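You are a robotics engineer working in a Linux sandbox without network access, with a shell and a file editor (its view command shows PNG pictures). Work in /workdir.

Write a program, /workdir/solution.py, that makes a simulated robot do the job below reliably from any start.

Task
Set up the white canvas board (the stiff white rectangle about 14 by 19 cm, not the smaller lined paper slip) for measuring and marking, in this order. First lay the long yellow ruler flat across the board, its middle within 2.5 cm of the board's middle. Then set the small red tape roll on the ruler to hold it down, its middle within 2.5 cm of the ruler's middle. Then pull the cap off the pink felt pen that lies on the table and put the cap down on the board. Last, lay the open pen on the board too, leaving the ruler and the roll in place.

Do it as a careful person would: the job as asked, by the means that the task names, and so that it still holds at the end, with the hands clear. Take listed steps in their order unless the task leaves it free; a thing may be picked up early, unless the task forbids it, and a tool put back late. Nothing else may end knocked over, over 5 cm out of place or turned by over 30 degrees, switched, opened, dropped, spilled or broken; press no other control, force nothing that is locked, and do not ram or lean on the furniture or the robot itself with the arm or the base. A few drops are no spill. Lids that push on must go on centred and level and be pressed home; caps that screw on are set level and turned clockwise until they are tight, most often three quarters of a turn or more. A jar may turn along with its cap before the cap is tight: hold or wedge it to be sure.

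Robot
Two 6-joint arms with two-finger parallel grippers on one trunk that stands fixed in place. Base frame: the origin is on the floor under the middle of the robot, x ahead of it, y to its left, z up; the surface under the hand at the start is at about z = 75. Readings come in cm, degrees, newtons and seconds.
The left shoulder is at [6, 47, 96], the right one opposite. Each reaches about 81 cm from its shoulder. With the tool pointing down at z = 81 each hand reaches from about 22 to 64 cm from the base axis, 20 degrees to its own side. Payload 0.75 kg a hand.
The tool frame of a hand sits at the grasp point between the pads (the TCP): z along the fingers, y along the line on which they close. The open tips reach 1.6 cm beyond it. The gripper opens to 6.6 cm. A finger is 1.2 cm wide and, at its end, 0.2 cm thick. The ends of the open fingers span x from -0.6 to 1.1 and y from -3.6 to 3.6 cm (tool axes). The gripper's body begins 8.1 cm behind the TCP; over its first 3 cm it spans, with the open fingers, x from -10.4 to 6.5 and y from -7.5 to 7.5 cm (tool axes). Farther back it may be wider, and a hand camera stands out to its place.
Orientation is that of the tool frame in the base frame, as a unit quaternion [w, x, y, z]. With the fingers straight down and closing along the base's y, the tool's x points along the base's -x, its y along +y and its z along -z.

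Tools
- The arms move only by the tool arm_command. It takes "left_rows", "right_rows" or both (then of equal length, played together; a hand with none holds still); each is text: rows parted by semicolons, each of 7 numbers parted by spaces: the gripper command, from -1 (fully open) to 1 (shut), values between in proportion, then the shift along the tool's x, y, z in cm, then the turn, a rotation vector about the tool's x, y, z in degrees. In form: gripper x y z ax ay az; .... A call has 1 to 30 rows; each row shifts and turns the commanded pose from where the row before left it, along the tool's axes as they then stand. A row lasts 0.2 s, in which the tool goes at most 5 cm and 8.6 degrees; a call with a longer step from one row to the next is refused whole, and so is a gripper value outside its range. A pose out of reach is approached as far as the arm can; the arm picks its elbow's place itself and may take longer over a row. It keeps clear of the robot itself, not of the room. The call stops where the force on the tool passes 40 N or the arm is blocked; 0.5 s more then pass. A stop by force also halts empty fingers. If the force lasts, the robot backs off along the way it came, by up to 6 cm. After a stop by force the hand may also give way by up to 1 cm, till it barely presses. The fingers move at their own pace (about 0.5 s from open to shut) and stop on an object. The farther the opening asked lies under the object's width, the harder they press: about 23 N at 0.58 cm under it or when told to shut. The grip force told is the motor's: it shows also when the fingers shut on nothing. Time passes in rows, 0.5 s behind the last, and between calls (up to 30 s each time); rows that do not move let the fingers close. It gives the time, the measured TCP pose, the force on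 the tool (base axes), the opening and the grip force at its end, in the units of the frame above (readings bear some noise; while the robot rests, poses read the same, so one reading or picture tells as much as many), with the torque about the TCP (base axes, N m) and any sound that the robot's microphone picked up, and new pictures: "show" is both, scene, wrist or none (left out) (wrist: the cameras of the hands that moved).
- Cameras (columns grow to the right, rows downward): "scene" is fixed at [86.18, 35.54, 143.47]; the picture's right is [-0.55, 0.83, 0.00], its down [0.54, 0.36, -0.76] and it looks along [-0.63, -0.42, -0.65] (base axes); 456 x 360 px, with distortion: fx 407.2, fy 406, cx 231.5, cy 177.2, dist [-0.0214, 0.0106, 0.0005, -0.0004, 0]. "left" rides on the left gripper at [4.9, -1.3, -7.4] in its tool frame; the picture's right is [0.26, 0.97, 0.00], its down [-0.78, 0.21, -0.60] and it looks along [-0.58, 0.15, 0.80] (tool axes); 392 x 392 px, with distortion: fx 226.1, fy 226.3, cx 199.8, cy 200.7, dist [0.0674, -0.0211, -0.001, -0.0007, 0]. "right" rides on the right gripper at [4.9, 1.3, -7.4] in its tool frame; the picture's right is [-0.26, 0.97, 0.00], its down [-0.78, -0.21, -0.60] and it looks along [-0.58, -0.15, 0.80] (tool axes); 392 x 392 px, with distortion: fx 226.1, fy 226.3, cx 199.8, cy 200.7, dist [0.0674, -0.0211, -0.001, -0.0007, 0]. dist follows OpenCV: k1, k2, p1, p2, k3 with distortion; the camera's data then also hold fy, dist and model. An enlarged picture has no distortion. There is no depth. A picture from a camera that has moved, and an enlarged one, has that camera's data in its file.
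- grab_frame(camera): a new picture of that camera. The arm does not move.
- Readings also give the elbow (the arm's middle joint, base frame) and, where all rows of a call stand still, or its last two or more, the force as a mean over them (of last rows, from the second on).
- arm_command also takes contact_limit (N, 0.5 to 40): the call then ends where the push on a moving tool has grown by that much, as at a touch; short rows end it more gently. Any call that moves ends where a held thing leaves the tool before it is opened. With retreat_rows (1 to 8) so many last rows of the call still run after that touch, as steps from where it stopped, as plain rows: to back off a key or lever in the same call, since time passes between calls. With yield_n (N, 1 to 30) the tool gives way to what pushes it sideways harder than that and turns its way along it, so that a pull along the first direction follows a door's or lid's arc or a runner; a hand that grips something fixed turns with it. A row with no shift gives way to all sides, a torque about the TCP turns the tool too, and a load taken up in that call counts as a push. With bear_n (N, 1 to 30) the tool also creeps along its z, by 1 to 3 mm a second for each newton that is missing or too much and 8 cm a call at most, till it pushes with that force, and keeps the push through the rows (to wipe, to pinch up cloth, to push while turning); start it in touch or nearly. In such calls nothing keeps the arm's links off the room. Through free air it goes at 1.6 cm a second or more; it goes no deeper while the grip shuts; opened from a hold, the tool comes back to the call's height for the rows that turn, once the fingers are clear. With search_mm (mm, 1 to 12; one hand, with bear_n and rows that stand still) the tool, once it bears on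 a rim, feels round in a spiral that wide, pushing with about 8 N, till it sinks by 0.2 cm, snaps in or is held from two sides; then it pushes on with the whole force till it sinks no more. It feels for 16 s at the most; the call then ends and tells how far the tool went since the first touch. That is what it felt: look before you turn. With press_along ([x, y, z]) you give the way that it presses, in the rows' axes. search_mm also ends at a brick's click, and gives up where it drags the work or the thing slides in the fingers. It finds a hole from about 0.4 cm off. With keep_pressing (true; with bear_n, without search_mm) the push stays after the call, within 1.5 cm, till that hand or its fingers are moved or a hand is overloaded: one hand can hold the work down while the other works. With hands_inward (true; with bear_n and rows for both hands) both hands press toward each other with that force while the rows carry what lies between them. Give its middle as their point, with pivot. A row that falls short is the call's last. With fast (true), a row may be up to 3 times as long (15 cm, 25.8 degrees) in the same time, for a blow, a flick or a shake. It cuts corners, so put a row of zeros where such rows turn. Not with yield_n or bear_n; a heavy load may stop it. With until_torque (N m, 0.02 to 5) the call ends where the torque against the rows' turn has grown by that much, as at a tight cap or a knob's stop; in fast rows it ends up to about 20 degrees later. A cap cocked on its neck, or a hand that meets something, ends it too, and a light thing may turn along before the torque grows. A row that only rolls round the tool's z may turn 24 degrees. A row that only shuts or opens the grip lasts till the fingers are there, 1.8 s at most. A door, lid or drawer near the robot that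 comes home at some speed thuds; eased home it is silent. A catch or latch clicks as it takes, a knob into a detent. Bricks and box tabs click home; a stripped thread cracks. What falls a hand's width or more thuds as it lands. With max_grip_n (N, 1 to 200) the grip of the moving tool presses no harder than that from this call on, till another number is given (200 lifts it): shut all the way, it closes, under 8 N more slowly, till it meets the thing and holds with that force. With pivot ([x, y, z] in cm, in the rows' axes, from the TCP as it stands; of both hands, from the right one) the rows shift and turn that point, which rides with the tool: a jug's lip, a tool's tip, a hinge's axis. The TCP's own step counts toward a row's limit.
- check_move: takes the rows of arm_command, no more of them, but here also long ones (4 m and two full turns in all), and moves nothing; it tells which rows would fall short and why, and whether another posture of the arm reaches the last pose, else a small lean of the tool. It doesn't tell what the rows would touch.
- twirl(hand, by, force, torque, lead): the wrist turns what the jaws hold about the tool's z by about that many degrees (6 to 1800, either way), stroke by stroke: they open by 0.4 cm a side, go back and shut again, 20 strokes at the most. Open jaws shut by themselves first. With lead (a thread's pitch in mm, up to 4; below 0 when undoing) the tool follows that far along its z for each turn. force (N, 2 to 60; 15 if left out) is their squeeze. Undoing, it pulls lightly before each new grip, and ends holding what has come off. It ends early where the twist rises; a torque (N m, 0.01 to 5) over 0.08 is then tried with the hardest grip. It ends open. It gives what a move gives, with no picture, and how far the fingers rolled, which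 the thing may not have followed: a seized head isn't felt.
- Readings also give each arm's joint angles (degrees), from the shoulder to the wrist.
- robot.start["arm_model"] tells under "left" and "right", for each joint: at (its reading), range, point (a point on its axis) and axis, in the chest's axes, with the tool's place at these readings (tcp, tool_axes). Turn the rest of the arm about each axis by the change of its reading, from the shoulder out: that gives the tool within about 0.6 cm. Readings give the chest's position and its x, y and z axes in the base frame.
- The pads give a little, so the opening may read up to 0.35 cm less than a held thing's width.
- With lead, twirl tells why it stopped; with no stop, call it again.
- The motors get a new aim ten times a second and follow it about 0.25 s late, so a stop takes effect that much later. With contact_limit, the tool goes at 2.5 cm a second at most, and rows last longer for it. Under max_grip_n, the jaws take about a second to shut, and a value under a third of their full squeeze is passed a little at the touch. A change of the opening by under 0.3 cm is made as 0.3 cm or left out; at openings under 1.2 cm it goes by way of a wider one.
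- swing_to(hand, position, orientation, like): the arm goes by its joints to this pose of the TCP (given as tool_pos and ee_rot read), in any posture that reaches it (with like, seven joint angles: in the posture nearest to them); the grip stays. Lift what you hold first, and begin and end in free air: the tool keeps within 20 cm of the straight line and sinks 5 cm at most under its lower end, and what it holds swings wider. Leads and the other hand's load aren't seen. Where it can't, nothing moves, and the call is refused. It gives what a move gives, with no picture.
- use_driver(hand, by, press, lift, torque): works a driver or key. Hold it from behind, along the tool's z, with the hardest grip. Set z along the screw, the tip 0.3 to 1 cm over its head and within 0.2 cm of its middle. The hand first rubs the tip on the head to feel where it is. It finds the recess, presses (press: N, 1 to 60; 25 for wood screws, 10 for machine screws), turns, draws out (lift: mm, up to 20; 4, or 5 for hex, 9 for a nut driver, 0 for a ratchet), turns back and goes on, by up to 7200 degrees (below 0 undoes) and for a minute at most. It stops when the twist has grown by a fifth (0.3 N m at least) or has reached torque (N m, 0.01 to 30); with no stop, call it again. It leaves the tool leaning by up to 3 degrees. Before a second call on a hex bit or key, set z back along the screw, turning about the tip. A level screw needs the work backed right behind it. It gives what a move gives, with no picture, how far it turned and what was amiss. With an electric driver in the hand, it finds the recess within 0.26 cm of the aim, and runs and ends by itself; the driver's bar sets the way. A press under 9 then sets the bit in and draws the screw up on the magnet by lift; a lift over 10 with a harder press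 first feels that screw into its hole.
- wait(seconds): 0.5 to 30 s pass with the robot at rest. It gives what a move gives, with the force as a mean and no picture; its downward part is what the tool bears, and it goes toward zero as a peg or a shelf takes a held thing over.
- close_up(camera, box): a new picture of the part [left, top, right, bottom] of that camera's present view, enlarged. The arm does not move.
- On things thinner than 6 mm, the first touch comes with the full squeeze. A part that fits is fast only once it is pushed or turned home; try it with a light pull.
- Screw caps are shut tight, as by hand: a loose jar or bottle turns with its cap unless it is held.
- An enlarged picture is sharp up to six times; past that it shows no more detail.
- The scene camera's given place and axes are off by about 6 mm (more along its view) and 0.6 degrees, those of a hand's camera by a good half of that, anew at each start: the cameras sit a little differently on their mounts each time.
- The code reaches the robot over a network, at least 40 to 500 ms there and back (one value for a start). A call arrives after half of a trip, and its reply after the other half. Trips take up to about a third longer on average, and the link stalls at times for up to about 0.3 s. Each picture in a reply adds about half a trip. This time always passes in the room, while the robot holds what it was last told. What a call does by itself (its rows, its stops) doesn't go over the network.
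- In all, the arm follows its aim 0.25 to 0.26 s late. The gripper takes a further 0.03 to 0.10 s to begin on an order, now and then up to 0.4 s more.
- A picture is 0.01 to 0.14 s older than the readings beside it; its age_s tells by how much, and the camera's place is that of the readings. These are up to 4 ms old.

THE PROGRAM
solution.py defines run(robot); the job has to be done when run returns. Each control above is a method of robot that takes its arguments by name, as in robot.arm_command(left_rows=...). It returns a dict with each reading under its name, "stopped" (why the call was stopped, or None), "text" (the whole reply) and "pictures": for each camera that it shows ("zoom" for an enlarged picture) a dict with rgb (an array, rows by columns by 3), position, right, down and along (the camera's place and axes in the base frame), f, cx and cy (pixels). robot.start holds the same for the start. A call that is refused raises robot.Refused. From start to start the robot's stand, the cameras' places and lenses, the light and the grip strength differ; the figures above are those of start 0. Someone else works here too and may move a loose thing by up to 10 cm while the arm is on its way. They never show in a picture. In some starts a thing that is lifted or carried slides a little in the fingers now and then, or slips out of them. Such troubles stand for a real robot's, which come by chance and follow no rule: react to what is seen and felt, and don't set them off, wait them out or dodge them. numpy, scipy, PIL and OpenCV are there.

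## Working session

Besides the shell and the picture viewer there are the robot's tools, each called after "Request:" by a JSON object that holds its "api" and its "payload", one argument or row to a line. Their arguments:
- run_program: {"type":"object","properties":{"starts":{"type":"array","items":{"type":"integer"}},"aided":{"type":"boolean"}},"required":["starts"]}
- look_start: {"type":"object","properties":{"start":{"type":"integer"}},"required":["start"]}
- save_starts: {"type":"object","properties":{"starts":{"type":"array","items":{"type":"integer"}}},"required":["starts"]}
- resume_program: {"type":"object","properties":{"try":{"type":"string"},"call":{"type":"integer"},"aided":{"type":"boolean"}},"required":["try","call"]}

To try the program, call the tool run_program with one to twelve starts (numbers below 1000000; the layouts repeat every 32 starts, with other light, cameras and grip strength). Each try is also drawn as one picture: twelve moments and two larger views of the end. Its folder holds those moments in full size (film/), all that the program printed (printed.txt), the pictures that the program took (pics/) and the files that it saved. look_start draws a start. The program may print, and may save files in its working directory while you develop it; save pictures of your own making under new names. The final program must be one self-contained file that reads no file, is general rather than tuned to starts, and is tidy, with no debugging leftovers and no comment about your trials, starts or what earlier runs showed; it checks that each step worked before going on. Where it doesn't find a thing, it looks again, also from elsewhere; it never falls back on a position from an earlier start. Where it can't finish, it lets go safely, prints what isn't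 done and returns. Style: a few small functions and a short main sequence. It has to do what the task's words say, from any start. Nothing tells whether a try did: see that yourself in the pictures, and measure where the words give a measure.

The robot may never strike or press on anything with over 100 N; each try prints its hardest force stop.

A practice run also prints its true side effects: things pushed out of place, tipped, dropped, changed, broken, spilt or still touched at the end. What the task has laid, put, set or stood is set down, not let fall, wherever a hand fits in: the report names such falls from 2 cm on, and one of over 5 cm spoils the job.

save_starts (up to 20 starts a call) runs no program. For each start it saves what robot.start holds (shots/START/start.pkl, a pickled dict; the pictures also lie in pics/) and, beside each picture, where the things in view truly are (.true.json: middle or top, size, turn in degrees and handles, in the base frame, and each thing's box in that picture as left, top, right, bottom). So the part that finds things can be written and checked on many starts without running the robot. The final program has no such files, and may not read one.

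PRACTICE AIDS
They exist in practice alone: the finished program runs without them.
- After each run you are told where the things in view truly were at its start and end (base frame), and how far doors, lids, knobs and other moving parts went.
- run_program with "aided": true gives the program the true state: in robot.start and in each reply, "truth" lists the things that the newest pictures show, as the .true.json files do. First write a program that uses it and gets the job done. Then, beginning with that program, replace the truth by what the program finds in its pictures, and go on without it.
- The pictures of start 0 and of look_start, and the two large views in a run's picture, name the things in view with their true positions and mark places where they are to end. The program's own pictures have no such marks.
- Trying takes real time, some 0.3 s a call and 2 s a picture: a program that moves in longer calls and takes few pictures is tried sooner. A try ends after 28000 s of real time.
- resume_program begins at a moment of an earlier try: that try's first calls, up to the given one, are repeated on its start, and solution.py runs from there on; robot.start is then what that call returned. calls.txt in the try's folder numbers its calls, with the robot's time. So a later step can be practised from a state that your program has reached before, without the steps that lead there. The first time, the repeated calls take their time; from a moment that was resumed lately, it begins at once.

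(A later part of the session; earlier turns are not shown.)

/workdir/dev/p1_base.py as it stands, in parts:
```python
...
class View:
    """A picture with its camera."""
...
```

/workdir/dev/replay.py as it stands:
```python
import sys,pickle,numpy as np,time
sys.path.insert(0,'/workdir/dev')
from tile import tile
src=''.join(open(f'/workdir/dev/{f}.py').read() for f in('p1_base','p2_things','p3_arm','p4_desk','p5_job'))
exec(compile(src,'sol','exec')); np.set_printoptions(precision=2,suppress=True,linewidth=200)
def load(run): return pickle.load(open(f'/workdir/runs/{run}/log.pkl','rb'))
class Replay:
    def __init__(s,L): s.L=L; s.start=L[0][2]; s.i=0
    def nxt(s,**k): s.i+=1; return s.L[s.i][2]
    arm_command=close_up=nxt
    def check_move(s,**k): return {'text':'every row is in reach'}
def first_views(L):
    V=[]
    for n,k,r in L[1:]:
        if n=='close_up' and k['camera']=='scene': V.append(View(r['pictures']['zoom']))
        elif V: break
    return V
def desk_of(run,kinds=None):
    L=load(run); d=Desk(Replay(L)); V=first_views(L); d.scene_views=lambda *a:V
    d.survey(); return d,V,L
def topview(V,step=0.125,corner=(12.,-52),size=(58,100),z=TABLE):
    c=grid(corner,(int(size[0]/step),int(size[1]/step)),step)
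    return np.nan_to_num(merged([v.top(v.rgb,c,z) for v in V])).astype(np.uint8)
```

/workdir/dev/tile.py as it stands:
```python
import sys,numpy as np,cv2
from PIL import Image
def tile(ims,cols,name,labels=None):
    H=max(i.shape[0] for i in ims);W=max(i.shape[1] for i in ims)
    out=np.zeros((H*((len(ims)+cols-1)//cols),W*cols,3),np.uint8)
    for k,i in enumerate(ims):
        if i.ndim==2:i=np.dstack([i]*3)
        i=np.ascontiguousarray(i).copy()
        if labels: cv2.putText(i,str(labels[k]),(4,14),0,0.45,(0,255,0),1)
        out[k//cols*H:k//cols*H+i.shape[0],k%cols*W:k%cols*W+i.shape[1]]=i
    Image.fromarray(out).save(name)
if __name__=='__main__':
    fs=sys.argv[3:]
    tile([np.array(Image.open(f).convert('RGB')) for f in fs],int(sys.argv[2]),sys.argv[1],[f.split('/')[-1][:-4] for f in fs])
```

Request:
{"api": "run_program", "payload": {
  "starts": [3,4,5,7,8,10],
  "aided": true
}}

```text
start 3: the program ran to its end; ended at 358 s after 218 calls; force stops 0; side effects: none; picture: runs/012_start3/film.png
truly, at the start (base frame, cm): ruler middle [34.0, -25.0, 75.1], turned 90.0 degrees; canvas board middle [40.0, 6.0, 75.2], turned 90.0 degrees; paper tape roll middle [40.0, 25.0, 75.7], turned 90.0 degrees; felt pen middle [52.3, -25.0, 75.5], turned 90.0 degrees; roller drum middle [57.5, 0.0, 76.6], turned to 0.6 degrees (shut 0.0, open 360.0); lined note slip middle [57.5, 15.5, 75.0], its own corners [[60.7, 8.8, 75.0], [61.8, 21.5, 75.0], [54.3, 22.2, 75.0], [53.2, 9.5, 75.0]], 100% lying open; felt pen cap middle [58.5, -25.0, 75.5], turned 90.0 degrees; rubber roller middle [58.4, -6.6, 76.2], turned 98.0 degrees; gel pen cap middle [64.2, -44.7, 88.2], turned 172.0 degrees; rubber stamp middle [56.0, 28.5, 78.9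], turned 105.0 degrees; ballpoint pen cap middle [65.6, -43.7, 87.6], turned 127.0 degrees; felt pen cap middle [63.1, -48.4, 89.4], turned -91.0 degrees; paper burnisher middle [66.5, 10.0, 75.3], turned 102.0 degrees; felt pen cap middle [64.2, -50.1, 88.6], turned -41.0 degrees; permanent marker cap middle [67.0, -47.4, 87.7], turned 90.0 degrees; gel pen middle [64.8, -45.2, 82.4], turned 172.0 degrees
truly, at the end (base frame, cm): ruler middle [39.9, 5.6, 75.5], turned 90.0 degrees; canvas board middle [40.4, 6.0, 75.2], turned 90.0 degrees; paper tape roll middle [39.8, 5.3, 76.4], turned 90.0 degrees; felt pen middle [44.4, 5.8, 75.9], turned -176.0 degrees; felt pen cap middle [63.1, -48.4, 89.4], turned -91.0 degrees; gel pen cap middle [64.2, -44.7, 88.2], turned 172.0 degrees; felt pen cap middle [64.2, -50.1, 88.6], turned -41.0 degrees; ballpoint pen cap middle [65.6, -43.7, 87.6], turned 127.0 degrees; permanent marker cap middle [67.0, -47.4, 87.7], turned 90.0 degrees; whiteboard marker cap middle [67.0, -49.1, 87.1], turned 28.0 degrees
truly, parts that move: roller drum turns from 0 (shut) to 360 (open) degrees: 0.6 at the start, 0.6 to 0.6 on the way, 0.6 at the end; ink pad lid turns from 0 (shut) to 180 (open) degrees: 180 at the start, 180 to 180 on the way, 180 at the end

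start 4: the program ran to its end; ended at 415 s after 256 calls; force stops 0; side effects: none; picture: runs/012_start4/film.png
truly, at the start (base frame, cm): ruler middle [29.0, -25.0, 75.1], turned 90.0 degrees; canvas board middle [35.0, 6.0, 75.2], turned 90.0 degrees; paper tape roll middle [35.0, 25.0, 75.7], turned 90.0 degrees; felt pen middle [47.3, -25.0, 75.5], turned 90.0 degrees; felt pen cap middle [53.5, -25.0, 75.5], turned 90.0 degrees; ballpoint pen cap middle [60.6, -43.7, 87.6], turned 127.0 degrees; rubber roller middle [53.4, -6.6, 76.2], turned 98.0 degrees; lamp cut-out middle [62.6, -22.6, 75.0], its own corners [[63.6, -25.3, 75.0], [63.9, -22.1, 75.0], [60.8, -21.4, 75.0], [62.1, -25.0, 75.0]], 100% lying open; pencil middle [62.4, -43.9, 84.0], turned 80.0 degrees; ballpoint pen middle [60.9, -44.4, 82.1], turned 127.0 degrees; roller drum middle [52.5, 0.0, 76.6], turned to 0.6 degrees (shut 0.0, open 360.0); envelope cut-out middle [63.5, -14.6, 75.0], its own corners [[64.8, -17.3, 75.0], [65.5, -12.2, 75.1], [62.2, -11.7, 75.1], [61.5, -16.9, 75.0]], 100% lying open; highlighter cap middle [63.6, -46.5, 84.8], turned -121.0 degrees; lined note slip middle [52.5, 15.5, 75.0], its own corners [[55.7, 8.8, 75.0], [56.8, 21.5, 75.0], [49.3, 22.2, 75.0], [48.2, 9.5, 75.0]], 100% lying open; pen cup middle [62.2, -47.4, 79.6], turned 90.0 degrees; highlighter middle [63.6, -46.5, 80.7], turned -121.0 degrees
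truly, at the end (base frame, cm): ruler middle [34.5, 4.9, 75.5], turned 90.0 degrees; canvas board middle [35.0, 6.0, 75.2], turned 90.0 degrees; paper tape roll middle [35.1, 4.9, 76.4], turned 60.0 degrees; felt pen middle [39.1, 5.5, 75.9], turned -180.0 degrees; felt pen cap middle [58.1, -48.4, 89.4], turned -91.0 degrees; gel pen cap middle [59.2, -44.7, 88.2], turned 172.0 degrees; felt pen cap middle [59.2, -50.1, 88.6], turned -41.0 degrees; ballpoint pen cap middle [60.6, -43.7, 87.6], turned 127.0 degrees; permanent marker cap middle [62.0, -47.4, 87.7], turned 90.0 degrees; whiteboard marker cap middle [62.0, -49.1, 87.1], turned 28.0 degrees; paint marker cap middle [63.6, -48.5, 86.4], turned 124.0 degrees; felt pen middle [59.0, -48.1, 83.0], turned -91.0 degrees; highlighter cap middle [63.6, -46.5, 84.8], turned -121.0 degrees; felt pen middle [59.9, -49.5, 82.6], turned -41.0 degrees; pencil middle [62.4, -43.9, 84.0], turned 80.0 degrees; ballpoint pen middle [60.9, -44.4, 82.1], turned 127.0 degrees
truly, parts that move: roller drum turns from 0 (shut) to 360 (open) degrees: 0.6 at the start, 0.6 to 0.6 on the way, 0.6 at the end; binder clip jaw turns from 0 (shut) to 35 (open) degrees: -0 at the start, -0 to -0 on the way, -0 at the end; ink pad lid turns from 0 (shut) to 180 (open) degrees: 180 at the start, 180 to 180 on the way, 180 at the end
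the ruler has been moved
the right hand stopped in row 11 (right hand): the held thing left the tool; the commanded pose is now the mea

start 5: the program ran to its end; ended at 387 s after 248 calls; force stops 0; side effects: none; picture: runs/012_start5/film.png
truly, at the start (base frame, cm): ruler middle [24.0, -25.0, 75.1], turned 90.0 degrees; canvas board middle [30.0, 6.0, 75.2], turned 90.0 degrees; paper tape roll middle [30.0, 25.0, 75.7], turned 90.0 degrees; felt pen middle [42.3, -25.0, 75.5], turned 90.0 degrees; lined note slip middle [47.5, 15.5, 75.0], its own corners [[50.7, 8.8, 75.0], [51.8, 21.5, 75.0], [44.3, 22.2, 75.0], [43.2, 9.5, 75.0]], 100% lying open; felt pen cap middle [48.5, -25.0, 75.5], turned 90.0 degrees; rubber stamp middle [46.0, 28.5, 78.9], turned 105.0 degrees; roller drum middle [47.5, 0.0, 76.6], turned to 0.6 degrees (shut 0.0, open 360.0); paper burnisher middle [56.5, 10.0, 75.3], turned 102.0 degrees; felt pen cap middle [53.1, -48.4, 89.4], turned -91.0 degrees; lamp cut-out middle [57.6, -22.6, 75.0], its own corners [[58.6, -25.3, 75.0], [58.9, -22.1, 75.0], [55.8, -21.4, 75.0], [57.1, -25.0, 75.0]], 100% lying open; rubber roller middle [48.4, -6.6, 76.2], turned 98.0 degrees; felt pen cap middle [54.2, -50.1, 88.6], turned -41.0 degrees; felt pen middle [54.0, -48.1, 83.0], turned -91.0 degrees; envelope cut-out middle [58.5, -14.6, 75.0], its own corners [[59.8, -17.3, 75.0], [60.5, -12.2, 75.1], [57.2, -11.7, 75.1], [56.5, -16.9, 75.0]], 100% lying open; whiteboard marker cap middle [57.0, -49.1, 87.1], turned 28.0 degrees
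truly, at the end (base frame, cm): ruler middle [30.4, 5.9, 75.5], turned 91.0 degrees; canvas board middle [30.0, 6.1, 75.2], turned 90.0 degrees; paper tape roll middle [31.7, 5.6, 76.4], turned 86.0 degrees; felt pen middle [35.7, 5.2, 75.9], turned -180.0 degrees; felt pen cap middle [53.1, -48.4, 89.4], turned -91.0 degrees; felt pen cap middle [54.2, -50.1, 88.6], turned -41.0 degrees; gel pen cap middle [54.2, -44.7, 88.2], turned 172.0 degrees; ballpoint pen cap middle [55.6, -43.7, 87.6], turned 127.0 degrees; permanent marker cap middle [57.0, -47.4, 87.7], turned 90.0 degrees; whiteboard marker cap middle [57.0, -49.1, 87.1], turned 28.0 degrees; paint marker cap middle [58.6, -48.5, 86.4], turned 124.0 degrees; felt pen middle [54.0, -48.1, 83.0], turned -91.0 degrees; highlighter cap middle [58.6, -46.5, 84.8], turned -121.0 degrees; pencil middle [57.4, -43.9, 84.0], turned 80.0 degrees; felt pen middle [54.9, -49.5, 82.6], turned -41.0 degrees; ballpoint pen middle [55.9, -44.4, 82.1], turned 127.0 degrees
truly, parts that move: roller drum turns from 0 (shut) to 360 (open) degrees: 0.6 at the start, 0.6 to 0.6 on the way, 0.6 at the end; ink pad lid turns from 0 (shut) to 180 (open) degrees: 180 at the start, 180 to 180 on the way, 180 at the end; binder clip jaw turns from 0 (shut) to 35 (open) degrees: -0 at the start, -0 to -0 on the way, -0 at the end; box lid turns from 0 (shut) to 188 (open) degrees: 188 at the start, 188 to 188 on the way, 188 at the end

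start 7: the program ran to its end; ended at 1430 s after 809 calls; force stops 0; side effects: none; picture: runs/012_start7/film.png
truly, at the start (base frame, cm): ruler middle [29.0, -25.0, 75.1], turned 90.0 degrees; canvas board middle [35.0, 6.0, 75.2], turned 90.0 degrees; paper tape roll middle [35.0, 25.0, 75.7], turned 90.0 degrees; felt pen middle [47.3, -25.0, 75.5], turned 90.0 degrees; felt pen cap middle [53.5, -25.0, 75.5], turned 90.0 degrees; rubber roller middle [53.4, -6.6, 76.2], turned 98.0 degrees; lined note slip middle [52.5, 15.5, 75.0], its own corners [[55.7, 8.8, 75.0], [56.8, 21.5, 75.0], [49.3, 22.2, 75.0], [48.2, 9.5, 75.0]], 100% lying open; roller drum middle [52.5, 0.0, 76.6], turned to 0.6 degrees (shut 0.0, open 360.0); rubber stamp middle [51.0, 28.5, 78.9], turned 105.0 degrees; gel pen cap middle [59.2, -44.7, 88.2], turned 172.0 degrees; lamp cut-out middle [62.6, -22.6, 75.0], its own corners [[63.6, -25.3, 75.0], [63.9, -22.1, 75.0], [60.8, -21.4, 75.0], [62.1, -25.0, 75.0]], 100% lying open; ballpoint pen cap middle [60.6, -43.7, 87.6], turned 127.0 degrees; envelope cut-out middle [63.5, -14.6, 75.0], its own corners [[64.8, -17.3, 75.0], [65.5, -12.2, 75.1], [62.2, -11.7, 75.1], [61.5, -16.9, 75.0]], 100% lying open; felt pen cap middle [58.1, -48.4, 89.4], turned -91.0 degrees; pencil middle [62.4, -43.9, 84.0], turned 80.0 degrees; gel pen middle [59.8, -45.2, 82.4], turned 172.0 degrees
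truly, at the end (base frame, cm): ruler middle [36.0, 5.3, 75.5], turned 74.0 degrees; canvas board middle [35.2, 5.6, 75.2], turned 90.0 degrees; paper tape roll middle [36.2, 4.6, 76.4], turned 59.0 degrees; felt pen middle [40.3, 4.1, 75.9], turned 177.0 degrees; felt pen cap middle [58.1, -48.4, 89.4], turned -91.0 degrees; felt pen cap middle [59.2, -50.1, 88.6], turned -41.0 degrees; gel pen cap middle [59.2, -44.7, 88.2], turned 172.0 degrees; ballpoint pen cap middle [60.6, -43.7, 87.6], turned 127.0 degrees; permanent marker cap middle [62.0, -47.4, 87.7], turned 90.0 degrees; whiteboard marker cap middle [62.0, -49.1, 87.1], turned 28.0 degrees; paint marker cap middle [63.6, -48.5, 86.4], turned 124.0 degrees; felt pen middle [59.0, -48.1, 83.0], turned -91.0 degrees; highlighter cap middle [63.6, -46.5, 84.8], turned -121.0 degrees; felt pen middle [59.9, -49.5, 82.6], turned -41.0 degrees; gel pen middle [59.8, -45.2, 82.4], turned 172.0 degrees; pencil middle [62.4, -43.9, 84.0], turned 80.0 degrees
truly, parts that move: roller drum turns from 0 (shut) to 360 (open) degrees: 0.6 at the start, 0.6 to 6.9 on the way, 6.7 at the end; ink pad lid turns from 0 (shut) to 180 (open) degrees: 180 at the start, 180 to 180 on the way, 180 at the end
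the pen is not in the left hand
the pen is not in the left hand
the pen is not in the left hand
the pen is not in the left hand
the pen is not in the left hand
the pen is not in the left hand
the pen is not in the left hand
the pen is not in the left hand
the pen is not in the left hand
the pen is not in the left hand
the pen is not in the left hand
not done: lay the pen on the board

start 8: the program ran to its end; ended at 534 s after 306 calls; force stops 0; side effects: none; picture: runs/012_start8/film.png
truly, at the start (base frame, cm): ruler middle [24.0, -25.0, 75.1], turned 90.0 degrees; canvas board middle [30.0, 6.0, 75.2], turned 90.0 degrees; paper tape roll middle [30.0, 25.0, 75.7], turned 90.0 degrees; felt pen middle [42.3, -25.0, 75.5], turned 90.0 degrees; felt pen cap middle [48.5, -25.0, 75.5], turned 90.0 degrees; felt pen cap middle [53.1, -48.4, 89.4], turned -91.0 degrees; pencil middle [57.4, -43.9, 84.0], turned 80.0 degrees; felt pen cap middle [54.2, -50.1, 88.6], turned -41.0 degrees; felt pen middle [54.0, -48.1, 83.0], turned -91.0 degrees; lamp cut-out middle [57.6, -22.6, 75.0], its own corners [[58.6, -25.3, 75.0], [58.9, -22.1, 75.0], [55.8, -21.4, 75.0], [57.1, -25.0, 75.0]], 100% lying open; felt pen middle [54.9, -49.5, 82.6], turned -41.0 degrees; pen cup middle [57.2, -47.4, 79.6], turned 90.0 degrees; rubber roller middle [48.4, -6.6, 76.2], turned 98.0 degrees; lined note slip middle [47.5, 15.5, 75.0], its own corners [[50.7, 8.8, 75.0], [51.8, 21.5, 75.0], [44.3, 22.2, 75.0], [43.2, 9.5, 75.0]], 100% lying open; roller drum middle [47.5, 0.0, 76.6], turned to 0.6 degrees (shut 0.0, open 360.0); envelope cut-out middle [58.5, -14.6, 75.0], its own corners [[59.8, -17.3, 75.0], [60.5, -12.2, 75.1], [57.2, -11.7, 75.1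], [56.5, -16.9, 75.0]], 100% lying open
truly, at the end (base frame, cm): ruler middle [30.2, 6.2, 75.5], turned 74.0 degrees; canvas board middle [29.7, 6.1, 75.2], turned 90.0 degrees; paper tape roll middle [30.3, 6.7, 76.4], turned 63.0 degrees; felt pen middle [35.1, 4.8, 75.9], turned 180.0 degrees; felt pen cap middle [53.1, -48.4, 89.4], turned -91.0 degrees; felt pen cap middle [54.2, -50.1, 88.6], turned -41.0 degrees; gel pen cap middle [54.2, -44.7, 88.2], turned 172.0 degrees; ballpoint pen cap middle [55.6, -43.7, 87.6], turned 127.0 degrees; permanent marker cap middle [57.0, -47.4, 87.7], turned 90.0 degrees; whiteboard marker cap middle [57.0, -49.1, 87.1], turned 28.0 degrees; paint marker cap middle [58.6, -48.5, 86.4], turned 124.0 degrees; felt pen middle [54.0, -48.1, 83.0], turned -91.0 degrees; highlighter cap middle [58.6, -46.5, 84.8], turned -121.0 degrees; pencil middle [57.4, -43.9, 84.0], turned 80.0 degrees; felt pen middle [54.9, -49.5, 82.6], turned -41.0 degrees; ballpoint pen middle [55.9, -44.4, 82.1], turned 127.0 degrees
truly, parts that move: roller drum turns from 0 (shut) to 360 (open) degrees: 0.6 at the start, 0.6 to 0.6 on the way, 0.6 at the end; binder clip jaw turns from 0 (shut) to 35 (open) degrees: -0 at the start, -0 to -0 on the way, -0 at the end; binder clip jaw turns from 0 (shut) to 35 (open) degrees: -0 at the start, -0 to -0 on the way, -0 at the end; ink pad lid turns from 0 (shut) to 180 (open) degrees: 180 at the start, 180 to 180 on the way, 180 at the end; binder clip jaw turns from 0 (shut) to 35 (open) degrees: -0 at the start, -0 to -0 on the way, -0 at the end
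the right hand can't get down to the ruler this way
the roll is not where it was

start 10: the program ran to its end; ended at 849 s after 453 calls; force stops 0; side effects: none; picture: runs/012_start10/film.png
truly, at the start (base frame, cm): ruler middle [29.0, -25.0, 75.1], turned 90.0 degrees; canvas board middle [35.0, 6.0, 75.2], turned 90.0 degrees; paper tape roll middle [35.0, 25.0, 75.7], turned 90.0 degrees; felt pen middle [47.3, -25.0, 75.5], turned 90.0 degrees; roller drum middle [52.5, 0.0, 76.6], turned to 0.6 degrees (shut 0.0, open 360.0); lined note slip middle [52.5, 15.5, 75.0], its own corners [[55.7, 8.8, 75.0], [56.8, 21.5, 75.0], [49.3, 22.2, 75.0], [48.2, 9.5, 75.0]], 100% lying open; rubber stamp middle [51.0, 28.5, 78.9], turned 105.0 degrees; felt pen cap middle [53.5, -25.0, 75.5], turned 90.0 degrees; rubber roller middle [53.4, -6.6, 76.2], turned 98.0 degrees; paper burnisher middle [61.5, 10.0, 75.3], turned 102.0 degrees; gel pen cap middle [59.2, -44.7, 88.2], turned 172.0 degrees; camera cut-out middle [63.4, -3.5, 75.0], its own corners [[64.2, -5.7, 75.0], [65.1, -2.0, 75.1], [62.9, -1.4, 75.1], [62.0, -5.1, 75.0]], 100% lying open; ballpoint pen cap middle [60.6, -43.7, 87.6], turned 127.0 degrees; felt pen cap middle [58.1, -48.4, 89.4], turned -91.0 degrees; lamp cut-out middle [62.6, -22.6, 75.0], its own corners [[63.6, -25.3, 75.0], [63.9, -22.1, 75.0], [60.8, -21.4, 75.0], [62.1, -25.0, 75.0]], 100% lying open; plywood tag middle [60.5, 30.0, 75.1], turned 98.0 degrees
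truly, at the end (base frame, cm): ruler middle [35.4, 5.1, 75.5], turned 90.0 degrees; canvas board middle [34.9, 6.1, 75.2], turned 90.0 degrees; paper tape roll middle [35.5, 4.9, 76.4], turned 95.0 degrees; felt pen middle [40.2, 5.7, 75.9], turned -180.0 degrees; felt pen cap middle [58.1, -48.4, 89.4], turned -91.0 degrees; felt pen cap middle [59.2, -50.1, 88.6], turned -41.0 degrees; gel pen cap middle [59.2, -44.7, 88.2], turned 172.0 degrees; ballpoint pen cap middle [60.6, -43.7, 87.6], turned 127.0 degrees; permanent marker cap middle [62.0, -47.4, 87.7], turned 90.0 degrees; whiteboard marker cap middle [62.0, -49.1, 87.1], turned 28.0 degrees; paint marker cap middle [63.6, -48.5, 86.4], turned 124.0 degrees; felt pen middle [59.0, -48.1, 83.0], turned -91.0 degrees; highlighter cap middle [63.6, -46.5, 84.8], turned -121.0 degrees; felt pen middle [59.9, -49.5, 82.6], turned -41.0 degrees; gel pen middle [59.8, -45.2, 82.4], turned 172.0 degrees; pencil middle [62.4, -43.9, 84.0], turned 80.0 degrees
truly, parts that move: roller drum turns from 0 (shut) to 360 (open) degrees: 0.6 at the start, 0.6 to 0.6 on the way, 0.6 at the end; ink pad lid turns from 0 (shut) to 180 (open) degrees: 180 at the start, 180 to 180 on the way, 180 at the end
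the roll is not where it was
the pen is not in the left hand
the pen is not in the left hand
the pen is not in the left hand
the pen is not in the left hand
the pen is not in the left hand
```

```bash
cd /workdir; for s in 3 4 5 7 8 10; do echo "== $s"; grep -E "STEP|PRINT|SEEK|TAKE|cpu|Trace" runs/012_start$s/out.txt | cut -c1-75 | head -34 | tr '\n' ';' | sed 's/ | [^;]*;/;/g'; echo; done
cat > dev/ends.py <<'E'
from replay import *
import glob
ims=[];lab=[]
for pat in sys.argv[1:]:
  for f in sorted(glob.glob(f'/workdir/runs/{pat}*/log.pkl')):
    run=f.split('/')[-2]; L=load(run); V=[]
    for n,k,r in L[::-1]:
        if n=='close_up' and k['camera']=='scene': V.append(View(r['pictures']['zoom']))
        elif V: break
    seen=[s for _,_,r in L for s in r.get('seen',[]) if s[0]=='board' and s[2]>0.65]
    c=seen[-1][1][0]
    ims.append(topview(V,0.1,(c[0]-10,c[1]-18),(20,36),75.6)); lab.append(run[4:])
tile(ims,3,'/workdir/dev/t.png',lab)
E
cd dev; python3 ends.py 012
```

```text
== 3
#9 STEP lay the ruler across the board t 10;TAKE ruler right [6.0, 180.0, 10.0];#53 STEP set the roll on the ruler t 82;TAKE roll left [0.0, 300.0, 10.0];#96 STEP pull the cap off t 149;TAKE pen right [0.0, 0.0, 0.0];#138 STEP pull the cap off t 219;TAKE pen right [-4.8, 0.0, 35.0];TAKE cap left [0.2, 180.0, 35.0];#218 STEP ALL DONE t 357;cpu 66;
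== 4
#9 STEP lay the ruler across the board t 11;TAKE ruler right [3.0, 180.0, 10.0];PRINT the ruler has been moved;#28 STEP lay the ruler across the board t 43;TAKE ruler right [0.0, 180.0, 20.0];PRINT the right hand stopped in row 11 (right hand): the held thing left th;#59 STEP lay the ruler across the board t 96;TAKE ruler right [0.0, 180.0, 20.0];#98 STEP set the roll on the ruler t 160;TAKE roll left [0.0, 320.0, 0.0];#140 STEP pull the cap off t 223;TAKE pen right [0.0, 0.0, 0.0];#179 STEP pull the cap off t 286;TAKE pen right [-4.8, 0.0, 35.0];TAKE cap left [0.2, 180.0, 35.0];#256 STEP ALL DONE t 414;cpu 90;
== 5
#7 STEP lay the ruler across the board t 10;TAKE ruler right [0.0, 270.0, -20.0];#56 STEP lay the ruler across the board t 62;TAKE ruler right [1.5, 180.0, 10.0];#97 STEP set the roll on the ruler t 130;TAKE roll left [0.0, 300.0, 0.0];#135 STEP pull the cap off t 190;TAKE pen right [0.0, 0.0, 0.0];#170 STEP pull the cap off t 254;TAKE pen right [-4.8, 0.0, 35.0];TAKE cap left [0.2, 180.0, 35.0];#248 STEP ALL DONE t 386;cpu 71;
== 7
#8 STEP lay the ruler across the board t 10;TAKE ruler right [3.0, 180.0, 10.0];#48 STEP lay the ruler across the board t 77;TAKE ruler left [0.0, 180.0, 0.0];SEEK roll;#118 STEP set the roll on the ruler t 244;TAKE roll left [0.0, 320.0, 0.0];#157 STEP pull the cap off t 296;TAKE pen right [-1.5, 0.0, 10.0];#198 STEP pull the cap off t 366;TAKE pen right [-4.8, 0.0, 35.0];TAKE cap left [0.2, 180.0, 35.0];#276 STEP lay the ruler across the board t 505;TAKE roll left [0.0, 300.0, 0.0];SEEK roll;#344 STEP set the roll on the ruler t 670;TAKE roll left [0.0, 300.0, 0.0];#384 STEP lay the pen on the board t 724;TAKE pen left [-4.5, 0.0, 30.0];PRINT the pen is not in the left hand;#414 STEP lay the pen on the board t 775;TAKE pen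 left [-4.5, 0.0, 30.0];PRINT the pen is not in the left hand;#444 STEP lay the pen on the board t 826;TAKE pen left [-3.0, 0.0, 30.0];PRINT the pen is not in the left hand;#477 STEP lay the pen on the board t 880;TAKE pen left [-4.5, 0.0, 30.0];PRINT the pen is not in the left hand;#510 STEP lay the pen on the board t 934;TAKE pen left [-3.0, 0.0, 30.0];PRINT the pen is not in the left hand;#541 STEP lay the pen on the board t 986;TAKE pen left [-4.5, 0.0, 20.0];
== 8
#7 STEP lay the ruler across the board t 10;TAKE ruler right [3.0, 180.0, 0.0];PRINT the right hand can't get down to the ruler this way;#21 STEP lay the ruler across the board t 37;TAKE ruler right [0.0, 90.0, -20.0];#69 STEP lay the ruler across the board t 85;TAKE ruler right [1.5, 180.0, 10.0];#106 STEP set the roll on the ruler t 148;TAKE roll left [0.0, 320.0, 0.0];PRINT the roll is not where it was;SEEK roll;#155 STEP set the roll on the ruler t 291;TAKE roll left [0.0, 320.0, 0.0];#193 STEP pull the cap off t 343;TAKE pen right [0.0, 0.0, 0.0];#232 STEP pull the cap off t 407;TAKE pen right [-4.8, 0.0, 35.0];TAKE cap left [0.2, 180.0, 35.0];#306 STEP ALL DONE t 533;cpu 102;
== 10
#7 STEP lay the ruler across the board t 11;TAKE ruler right [-3.0, 0.0, 10.0];SEEK roll;#72 STEP set the roll on the ruler t 172;TAKE roll left [0.0, 320.0, 0.0];PRINT the roll is not where it was;SEEK roll;#117 STEP set the roll on the ruler t 288;TAKE roll left [0.0, 320.0, 0.0];#155 STEP pull the cap off t 339;TAKE pen right [0.0, 0.0, 0.0];#192 STEP pull the cap off t 403;TAKE pen right [0.0, 0.0, 0.0];#229 STEP pull the cap off t 462;TAKE pen right [-4.8, 0.0, 35.0];TAKE cap left [0.2, 180.0, 35.0];#307 STEP lay the pen on the board t 597;TAKE pen left [-4.5, 0.0, 30.0];PRINT the pen is not in the left hand;#336 STEP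 lay the pen on the board t 647;TAKE pen left [-4.5, 0.0, 30.0];PRINT the pen is not in the left hand;#365 STEP lay the pen on the board t 697;TAKE pen left [-4.5, 0.0, 30.0];PRINT the pen is not in the left hand;#394 STEP lay the pen on the board t 748;TAKE pen left [-4.5, 0.0, 30.0];PRINT the pen is not in the left hand;#423 STEP lay the pen on the board t 798;TAKE pen left [-4.5, 0.0, 30.0];PRINT the pen is not in the left hand;#453 STEP ALL DONE t 849;cpu 153;
```

View /workdir/dev/t.png

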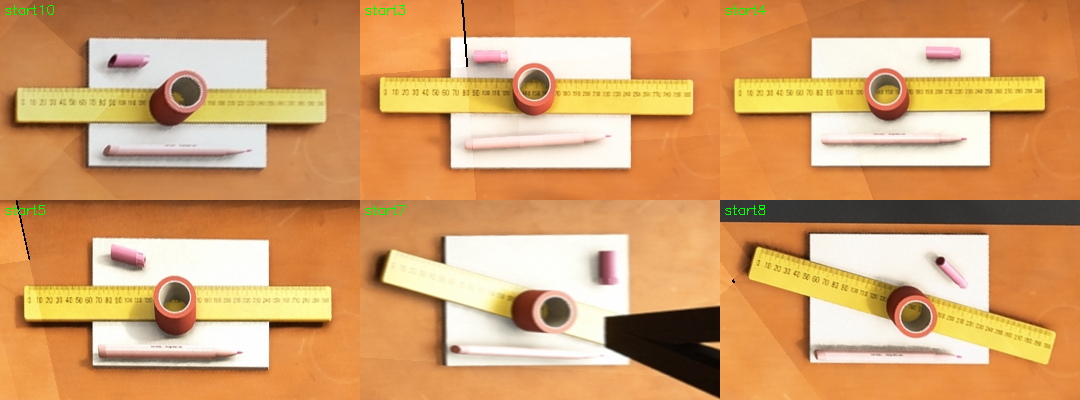

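```bash
cd /workdir; for s in 7 8 10; do echo "== $s"; grep -E "see |STEP" runs/012_start$s/out.txt | awk '/STEP/{print substr($0,1,330); next}{printf "%s %s%s%s%s y%s e%s s%s; ",$1,$3,$4,$5,($6=="yaw"?"":$6),$(NF-6),$(NF-2),$NF}' | head -7 | cut -c1-900; done
```

```text
== 7
#8 board[34.996.59] y-89.6 e1.00 s0.90; #8 ruler[29.23-24.63] y-89.5 e1.00 s1.00; #8 roll[64.07-9.81] y0.0 e0.56 s0.58; #8 pen[47.9-24.69] y0.6 e0.98 s1.00; #8 cap[53.79-24.6 y-0.1 e1.00 s1.00; #8 STEP lay the ruler across the board t 10 | ruler[29.0, -25.0, 75.1]y90t0 canvas board[35.0, 6.0, 75.2]y90t0 paper tape roll[35.0, 25.0, 75.7]y90t0 felt pen[47.3, -25.0, 75.5]y90t90
#15 ruler[29.22-24.73] y-89.4 e1.00 s1.50; #20 ruler[29.21-24.71] y-89.5 e1.00 s1.34; #31 board[34.996.75] y-89.1 e0.67 s1.08; #48 board[35.6.62] y-89.4 e0.96 s1.00; #48 ruler[30.95.15] y90.6 e0.80 s0.82; #48 roll[64.07-9.82] y0.0 e0.55 s0.58; #48 pen[47.86-24.68] y0.6 e0.98 s1.00; #48 cap[53.81-24.59] y0.8 e1.00 s1.00; #48 STEP lay the ruler across the board t 77 | ruler[30.9, 4.4, 75.5]y91t0 canvas board[35.0, 6.0, 75.2]y90t0 paper tape roll[35.0, 25.0, 75.7]y90t0 felt pen[47.3, -25.0, 75.5]y90t90
#55 ruler[30.854.78] y91.1 e0.85 s1.53; #59 ruler[30.514.4] y92.1 e0.83 s1.37; #72 board[34.966.27] y-89.0 e0.85 s1.31; #90 board[35.136.36] y-89.4 e0.90 s1.00; #90 ruler[35.816.92] y73.6 e0.90 s0.97; #90 roll[64.07-9.79] y0.0 e0.55 s0.58; #90 pen[47.88-24.68] y0.7 e0.98 s0.97; #90 cap[53.82-24.59] y0.7 e1.00 s1.00; #94 roll[56.58-9.27] y0.0 e0.97 s0.11; #98 roll[26.778.14] y0.0 e1.00 s0.11; #102 roll[45.35-23.8 y0.0 e0.59 s0.31; #106 roll[40.07-23.61] y0.0 e0.89 s0.03; #110 roll[19.75-7.55] y0.0 e0.54 s0.14; #114 roll[62.77-8.17] y0.0 e0.42 s1.00; #118 roll[34.2625.68] y0.0 e0.98 s0.47; #118 STEP set the roll on the ruler t 244 |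 ruler[35.7, 5.8, 75.5]y73t0 canvas board[35.1, 5.7, 75.2]y90t0 paper tape roll[35.0, 25.0, 75.7]y90t0 felt pen[47.3, -25.0, 75.5]y90t90
#124 roll[34.8626.22] y0.0 e1.00 s0.81; #128 roll[34.926.05] y0.0 e1.00 s0.83; #139 ruler[35.616.43] y74.2 e0.82 s0.79; #157 board[35.136.37] y-89.6 e0.94 s0.92; #157 ruler[35.836.44] y72.3 e0.71 s0.55; #157 roll[36.026.66] y0.0 e0.97 s0.61; #157 pen[47.87-24.68] y0.6 e0.98 s1.00; #157 cap[53.82-24.58] y1.6 e1.00 s1.00; #157 STEP pull the cap off t 296 | ruler[35.7, 5.8, 75.5]y73t0 canvas board[35.1, 5.7, 75.2]y90t0 paper tape roll[35.9, 6.4, 76.4]y59t0 felt pen[47.3, -25.0, 75.5]y90t90
#163 pen[47.91-24.68] y0.5 e0.98 s1.71; #167 pen[47.93-24.66] y0.6 e0.97 s1.55; #198 board[35.146.36] y-89.5 e0.94 s0.94; #198 ruler[35.766.5] y73.1 e0.69 s0.74; #198 roll[35.937.14] y0.0 e0.97 s0.69; #198 pen[48.08-7.44] y-74.9 e1.00 s1.00; #198 cap[46.46-1.74] y-78.0 e1.00 s1.00; #198 STEP pull the cap off t 366 | ruler[35.7, 5.8, 75.5]y73t0 canvas board[35.1, 5.7, 75.2]y90t0 paper tape roll[35.9, 6.4, 76.4]y59t0 felt pen[48.0, -8.7, 75.5]y-165t90
#203 pen[48.01-7.38] y105.5 e1.00 s1.84; #207 pen[48.04-7.57] y105.9 e0.99 s1.45; #219 cap[46.79-1.94] y105.9 e0.99 s1.78; #223 cap[46.8-1.93] y105.9 e1.00 s1.78; #239 board[35.126.48] y-89.5 e0.92 s1.33; #249 cap[31.912.79] y0.5 e1.00 s2.00; #258 board[35.156.05] y-89.5 e0.92 s0.92; #276 board[35.176.41] y-89.5 e0.94 s0.94; #276 ruler[18.8737.57] y-89.4 e1.00 s0.39; #276 roll[35.967.61] y0.0 e0.99 s0.75; #276 pen[61.5410.84] y-77.9 e1.00 s1.00; #276 cap[31.9312.87] y1.8 e1.00 s1.00; #276 STEP lay the ruler across the board t 505 | ruler[35.7, 5.8, 75.5]y73t0 canvas board[35.2, 5.7, 75.2]y90t0 paper tape roll[35.9, 6.3, 76.4]y59t0 felt pen[40.3, 4.2, 75.9]y177t90
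#283 roll[35.956.89] y0.0 e0.96 s1.14; #287 roll[36.086.9] y0.0 e0.92 s1.25; #316 board[35.196.32] y90.4 e0.94 s0.94; #316 ruler[36.076.32] y73.4 e0.82 s0.82; #316 roll[27.2418.59] y0.0 e0.88 s0.28; #316 pen[61.5410.83] y-77.8 e1.00 s1.00; #316 cap[31.9512.87] y2.0 e1.00 s1.00; #320 roll[61.2227.79] y0.0 e0.57 s0.50; #324 roll[26.698.48] y0.0 e0.98 s0.11; #328 roll[20.5-30. y0.0 e0.00 s0.00; #332 roll[38.-29.75] y0.0 e0.00 s0.00; #336 roll[19.9-15.5] y0.0 e0.58 s0.14; #340 roll[62.8-8.22] y0.0 e0.40 s1.00; #344 roll[26.9619.67] y0.0 e1.00 s0.44; #344 STEP set the roll on the ruler t 670 | ruler[36.0, 5.5, 75.5]y73t0 canvas board[35.2, 5.7, 75.2]y90t0 paper tape roll[27.1, 18.8, 75.7]y60t0 felt pen[40.3, 4.2, 75.9]y177t90
== 8
#7 board[30.845.81] y-90.5 e1.00 s1.00; #7 ruler[24.49-25. y-90.3 e1.00 s0.58; #7 roll[31.24.8] y0.0 e1.00 s0.50; #7 pen[43.17-25.07] y-0.1 e1.00 s1.00; #7 cap[49.08-25.11] y0.7 e1.00 s1.00; #7 STEP lay the ruler across the board t 10 | ruler[24.0, -25.0, 75.1]y90t0 canvas board[30.0, 6.0, 75.2]y90t0 paper tape roll[30.0, 25.0, 75.7]y90t0 felt pen[42.3, -25.0, 75.5]y90t90
#13 ruler[24.53-25. y-90.6 e1.00 s1.24; #21 board[30.855.8] y-90.5 e1.00 s1.00; #21 ruler[24.49-24.99] y-90.3 e1.00 s0.58; #21 roll[31.0124.8] y0.0 e1.00 s0.50; #21 pen[43.17-25.07] y-0.2 e1.00 s1.00; #21 cap[49.08-25.11] y0.9 e1.00 s1.00; #21 STEP lay the ruler across the board t 37 | ruler[24.0, -25.0, 75.1]y90t0 canvas board[30.0, 6.0, 75.2]y90t0 paper tape roll[30.0, 25.0, 75.7]y90t0 felt pen[42.3, -25.0, 75.5]y90t90
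#47 ruler[24.51-25.01] y-90.6 e1.00 s1.03; #51 ruler[24.54-25. y-90.7 e0.99 s0.89; #69 board[30.855.8] y-90.5 e1.00 s1.00; #69 ruler[29.53-24.96] y-90.4 e1.00 s1.00; #69 roll[58.39-9.58] y0.0 e0.49 s1.00; #69 pen[43.17-25.06] y-0.2 e1.00 s1.00; #69 cap[49.08-25.11] y0.9 e1.00 s1.00; #69 STEP lay the ruler across the board t 85 | ruler[29.1, -24.9, 75.1]y90t0 canvas board[30.0, 6.0, 75.2]y90t0 paper tape roll[30.0, 25.0, 75.7]y90t0 felt pen[42.3, -25.0, 75.5]y90t90
#75 ruler[29.55-24.99] y-90.7 e1.00 s1.61; #79 ruler[29.54-24.97] y-90.7 e1.00 s1.58; #90 board[30.815.87] y-90.5 e0.78 s1.06; #106 board[30.525.9] y-89.9 e0.91 s1.00; #106 ruler[31.036.11] y73.9 e1.00 s0.95; #106 roll[31.24.8] y0.0 e1.00 s0.50; #106 pen[43.17-25.06] y-0.2 e1.00 s1.00; #106 cap[49.08-25.11] y0.9 e1.00 s1.00; #106 STEP set the roll on the ruler t 148 | ruler[30.2, 6.2, 75.5]y74t0 canvas board[29.7, 6.1, 75.2]y90t0 paper tape roll[30.0, 25.0, 75.7]y90t0 felt pen[42.3, -25.0, 75.5]y90t90
#112 roll[27.7128.67] y0.0 e0.31 s0.97; #119 board[30.535.91] y-89.9 e0.91 s1.00; #119 ruler[31.046.13] y73.9 e0.97 s1.00; #119 roll[58.36-9.56] y0.0 e0.49 s1.00; #119 pen[43.17-25.07] y-0.2 e1.00 s1.00; #119 cap[49.08-25.11] y1.0 e1.00 s1.00; #123 roll[49.91-12.95] y0.0 e0.90 s0.25; #127 roll[22.369.3] y0.0 e0.98 s0.11; #131 roll[37.47-22.57] y0.0 e0.88 s0.03; #135 roll[38.25-30.25] y0.0 e0.00 s0.00; #139 roll[22.1-4.65] y0.0 e0.00 s0.00; #143 roll[58.34-9.13] y0.0 e0.40 s1.00; #147 roll[22.182.88] y0.0 e1.00 s0.11; #151 roll[45.87-0.23] y0.0 e0.54 s0.28; #155 roll[25.5631.08] y0.0 e1.00 s0.61; #155 STEP set the roll on the ruler t 291 | ruler[30.2, 6.2, 75.5]y74t0 canvas board[29.7, 6.1, 75.2]y90t0 paper tape roll[24.5, 31.2, 75.7]y93t0 felt pen[42.3, -25.0, 75.5]y90t90
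#161 roll[25.5731.08] y0.0 e0.99 s1.14; #165 roll[25.5531.08] y0.0 e0.96 s0.94; #176 ruler[30.825.82] y74.1 e0.97 s1.03; #193 board[30.535.9] y-90.0 e0.91 s1.00; #193 ruler[31.015.84] y73.8 e0.97 s0.92; #193 roll[31.16.5] y0.0 e1.00 s0.86; #193 pen[43.16-25.07] y-0.2 e1.00 s1.00; #193 cap[49.09-25.1 y0.4 e1.00 s1.00; #193 STEP pull the cap off t 343 | ruler[30.2, 6.2, 75.5]y74t0 canvas board[29.7, 6.1, 75.2]y90t0 paper tape roll[30.3, 6.7, 76.4]y63t0 felt pen[42.3, -25.0, 75.5]y90t90
#199 pen[43.2-25.16] y-0.2 e1.00 s1.82; #203 pen[43.22-25.21] y-0.2 e1.00 s1.76; #232 board[30.535.91] y-89.9 e0.91 s1.00; #232 ruler[31.015.84] y73.8 e0.96 s0.92; #232 roll[31.146.5] y0.0 e1.00 s0.81; #232 pen[40.19-9.81] y89.4 e1.00 s1.00; #232 cap[40.11-4.] y88.8 e1.00 s1.00; #232 STEP pull the cap off t 407 | ruler[30.2, 6.2, 75.5]y74t0 canvas board[29.7, 6.1, 75.2]y90t0 paper tape roll[30.3, 6.7, 76.4]y63t0 felt pen[39.5, -10.0, 75.5]y-180t90
== 10
#7 board[35.816.38] y-90.1 e1.00 s1.00; #7 ruler[29.86-24.35] y89.6 e1.00 s1.00; #7 roll[65.47-9.4] y0.0 e0.55 s0.86; #7 pen[47.87-24.19] y-0.2 e1.00 s1.00; #7 cap[53.78-24.33] y-1.7 e1.00 s1.00; #7 STEP lay the ruler across the board t 11 | ruler[29.0, -25.0, 75.1]y90t0 canvas board[35.0, 6.0, 75.2]y90t0 paper tape roll[35.0, 25.0, 75.7]y90t0 felt pen[47.3, -25.0, 75.5]y90t90
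#13 ruler[29.79-24.39] y89.9 e1.00 s1.68; #17 ruler[29.77-24.43] y89.8 e1.00 s1.63; #28 board[35.686.46] y-88.4 e0.72 s1.02; #44 board[35.846.39] y89.7 e0.87 s0.96; #44 ruler[36.375.42] y90.0 e1.00 s0.95; #44 roll[65.47-9.41] y0.0 e0.54 s0.86; #44 pen[47.88-24.23] y-0.4 e0.99 s1.00; #44 cap[53.75-24.3 y-1.2 e1.00 s1.00; #48 roll[54.91-12.69] y0.0 e0.86 s0.22; #52 roll[32.54-3.89] y0.0 e0.53 s0.36; #56 roll[39.9-21.93] y0.0 e0.47 s0.03; #60 roll[52.66-23.3 y0.0 e1.00 s0.17; #64 roll[35.-3.75] y0.0 e0.00 s0.00; #68 roll[53.36-24.61] y0.0 e0.98 s0.31; #72 roll[35.3224.9] y0.0 e1.00 s0.42; #72 STEP set the roll on the ruler t 172 | ruler[35.5, 5.1, 75.5]y90t0 canvas board[35.0, 6.0, 75.2]y90t0 paper tape roll[35.0, 25.0, 75.7]y90t0 felt pen[47.3, -25.0, 75.5]y90t90
#78 roll[35.9525.19] y0.0 e0.95 s1.22; #82 roll[32.5421.98] y0.0 e0.28 s1.00; #89 board[35.836.4] y-89.9 e0.87 s0.96; #89 ruler[36.385.37] y90.0 e1.00 s0.95; #89 roll[65.45-9.39] y0.0 e0.52 s0.86; #89 pen[47.87-24.23] y-0.5 e1.00 s1.00; #89 cap[53.75-24.31] y-0.9 e1.00 s1.00; #93 roll[54.77-11.79] y0.0 e0.88 s0.17; #97 roll[27.685.69] y0.0 e0.90 s0.11; #101 roll[21.-30.25] y0.0 e0.00 s0.00; #105 roll[52.67-23.29] y0.0 e0.94 s0.22; #109 roll[40.05-1.88] y0.0 e0.79 s0.11; #113 roll[53.39-24.57] y0.0 e0.85 s0.31; #117 roll[30.6524.87] y0.0 e1.00 s0.47; #117 STEP set the roll on the ruler t 288 | ruler[35.5, 5.1, 75.5]y90t0 canvas board[35.0, 6.0, 75.2]y90t0 paper tape roll[29.6, 24.7, 75.7]y94t0 felt pen[47.3, -25.0, 75.5]y90t90
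#123 roll[30.6324.86] y0.0 e0.92 s1.25; #127 roll[30.6224.83] y0.0 e0.96 s1.25; #138 ruler[36.375.1] y89.5 e0.95 s1.05; #155 board[35.846.38] y89.8 e0.87 s0.96; #155 ruler[36.485.33] y-90.2 e1.00 s0.82; #155 roll[36.385.24] y0.0 e1.00 s0.58; #155 pen[47.87-24.23] y-0.4 e1.00 s1.00; #155 cap[53.75-24.31] y-1.1 e1.00 s1.00; #155 STEP pull the cap off t 339 | ruler[35.5, 5.1, 75.5]y90t0 canvas board[35.0, 6.0, 75.2]y90t0 paper tape roll[35.5, 4.9, 76.4]y95t0 felt pen[47.3, -25.0, 75.5]y90t90
#161 pen[48.09-24.41] y0.3 e0.99 s1.79; #165 pen[48.1-24.41] y-0.0 e0.99 s1.34; #192 board[35.866.36] y-89.9 e0.86 s0.96; #192 ruler[36.55.5] y89.6 e1.00 s0.84; #192 roll[36.375.25] y0.0 e1.00 s0.58; #192 pen[34.11-19.45] y-74.8 e1.00 s1.00; #192 cap[32.8-13.93] y-70.7 e1.00 s1.00; #192 STEP pull the cap off t 403 | ruler[35.5, 5.1, 75.5]y90t0 canvas board[35.0, 6.0, 75.2]y90t0 paper tape roll[35.5, 4.9, 76.4]y95t0 felt pen[33.6, -20.6, 75.5]y-165t90
#198 pen[34.18-19.48] y104.9 e1.00 s1.82; #202 pen[34.18-19.45] y104.9 e1.00 s1.47; #229 board[35.856.35] y89.7 e0.86 s0.96; #229 ruler[36.435.61] y89.8 e0.94 s0.87; #229 roll[36.365.25] y0.0 e1.00 s0.58; #229 pen[33.95-19.91] y-74.5 e1.00 s1.00; #229 cap[32.59-14.4 y-69.5 e1.00 s1.00; #229 STEP pull the cap off t 462 | ruler[35.5, 5.1, 75.5]y90t0 canvas board[35.0, 6.0, 75.2]y90t0 paper tape roll[35.5, 4.9, 76.4]y95t0 felt pen[33.4, -21.0, 75.5]y-164t90
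#234 pen[34.-19.85] y105.2 e1.00 s1.82; #238 pen[34.03-19.86] y105.3 e0.97 s1.61; #249 cap[32.43-14.45] y105.3 e0.99 s2.00; #253 cap[32.44-14.44] y105.3 e1.00 s2.00; #269 board[35.936.41] y89.8 e0.84 s1.21; #280 cap[32.211.09] y89.7 e1.00 s1.94; #289 board[35.676.42] y90.5 e0.86 s0.94; #307 board[35.76.47] y-90.4 e0.86 s0.96; #307 ruler[36.475.3] y-90.5 e1.00 s0.87; #307 roll[36.265.28] y0.0 e1.00 s0.56; #307 pen[61.9210.35] y-79.7 e0.76 s1.00; #307 cap[31.841.44] y85.5 e0.99 s1.00; #307 STEP lay the pen on the board t 597 | ruler[35.4, 5.1, 75.5]y90t0 canvas board[34.9, 6.1, 75.2]y90t0 paper tape roll[35.5, 4.9, 76.4]y95t0 felt pen[40.2, 5.7, 75.9]y-180t90
```

```bash
cd /workdir/dev; cat > t1.py <<'E'
from replay import *
ims=[]
for s in (7,8,10):
    L=load(f'012_start{s}'); V=first_views(L)
    ims.append(topview(V,0.16,(10.,-55),(60,100)))
    ims.append(topview(V,0.04,(35-(5 if s==8 else 0)-7.5,17.),(15,15),76.5))
tile(ims,2,'t.png')
E
python3 t1.py
```

```text
(no output)
```

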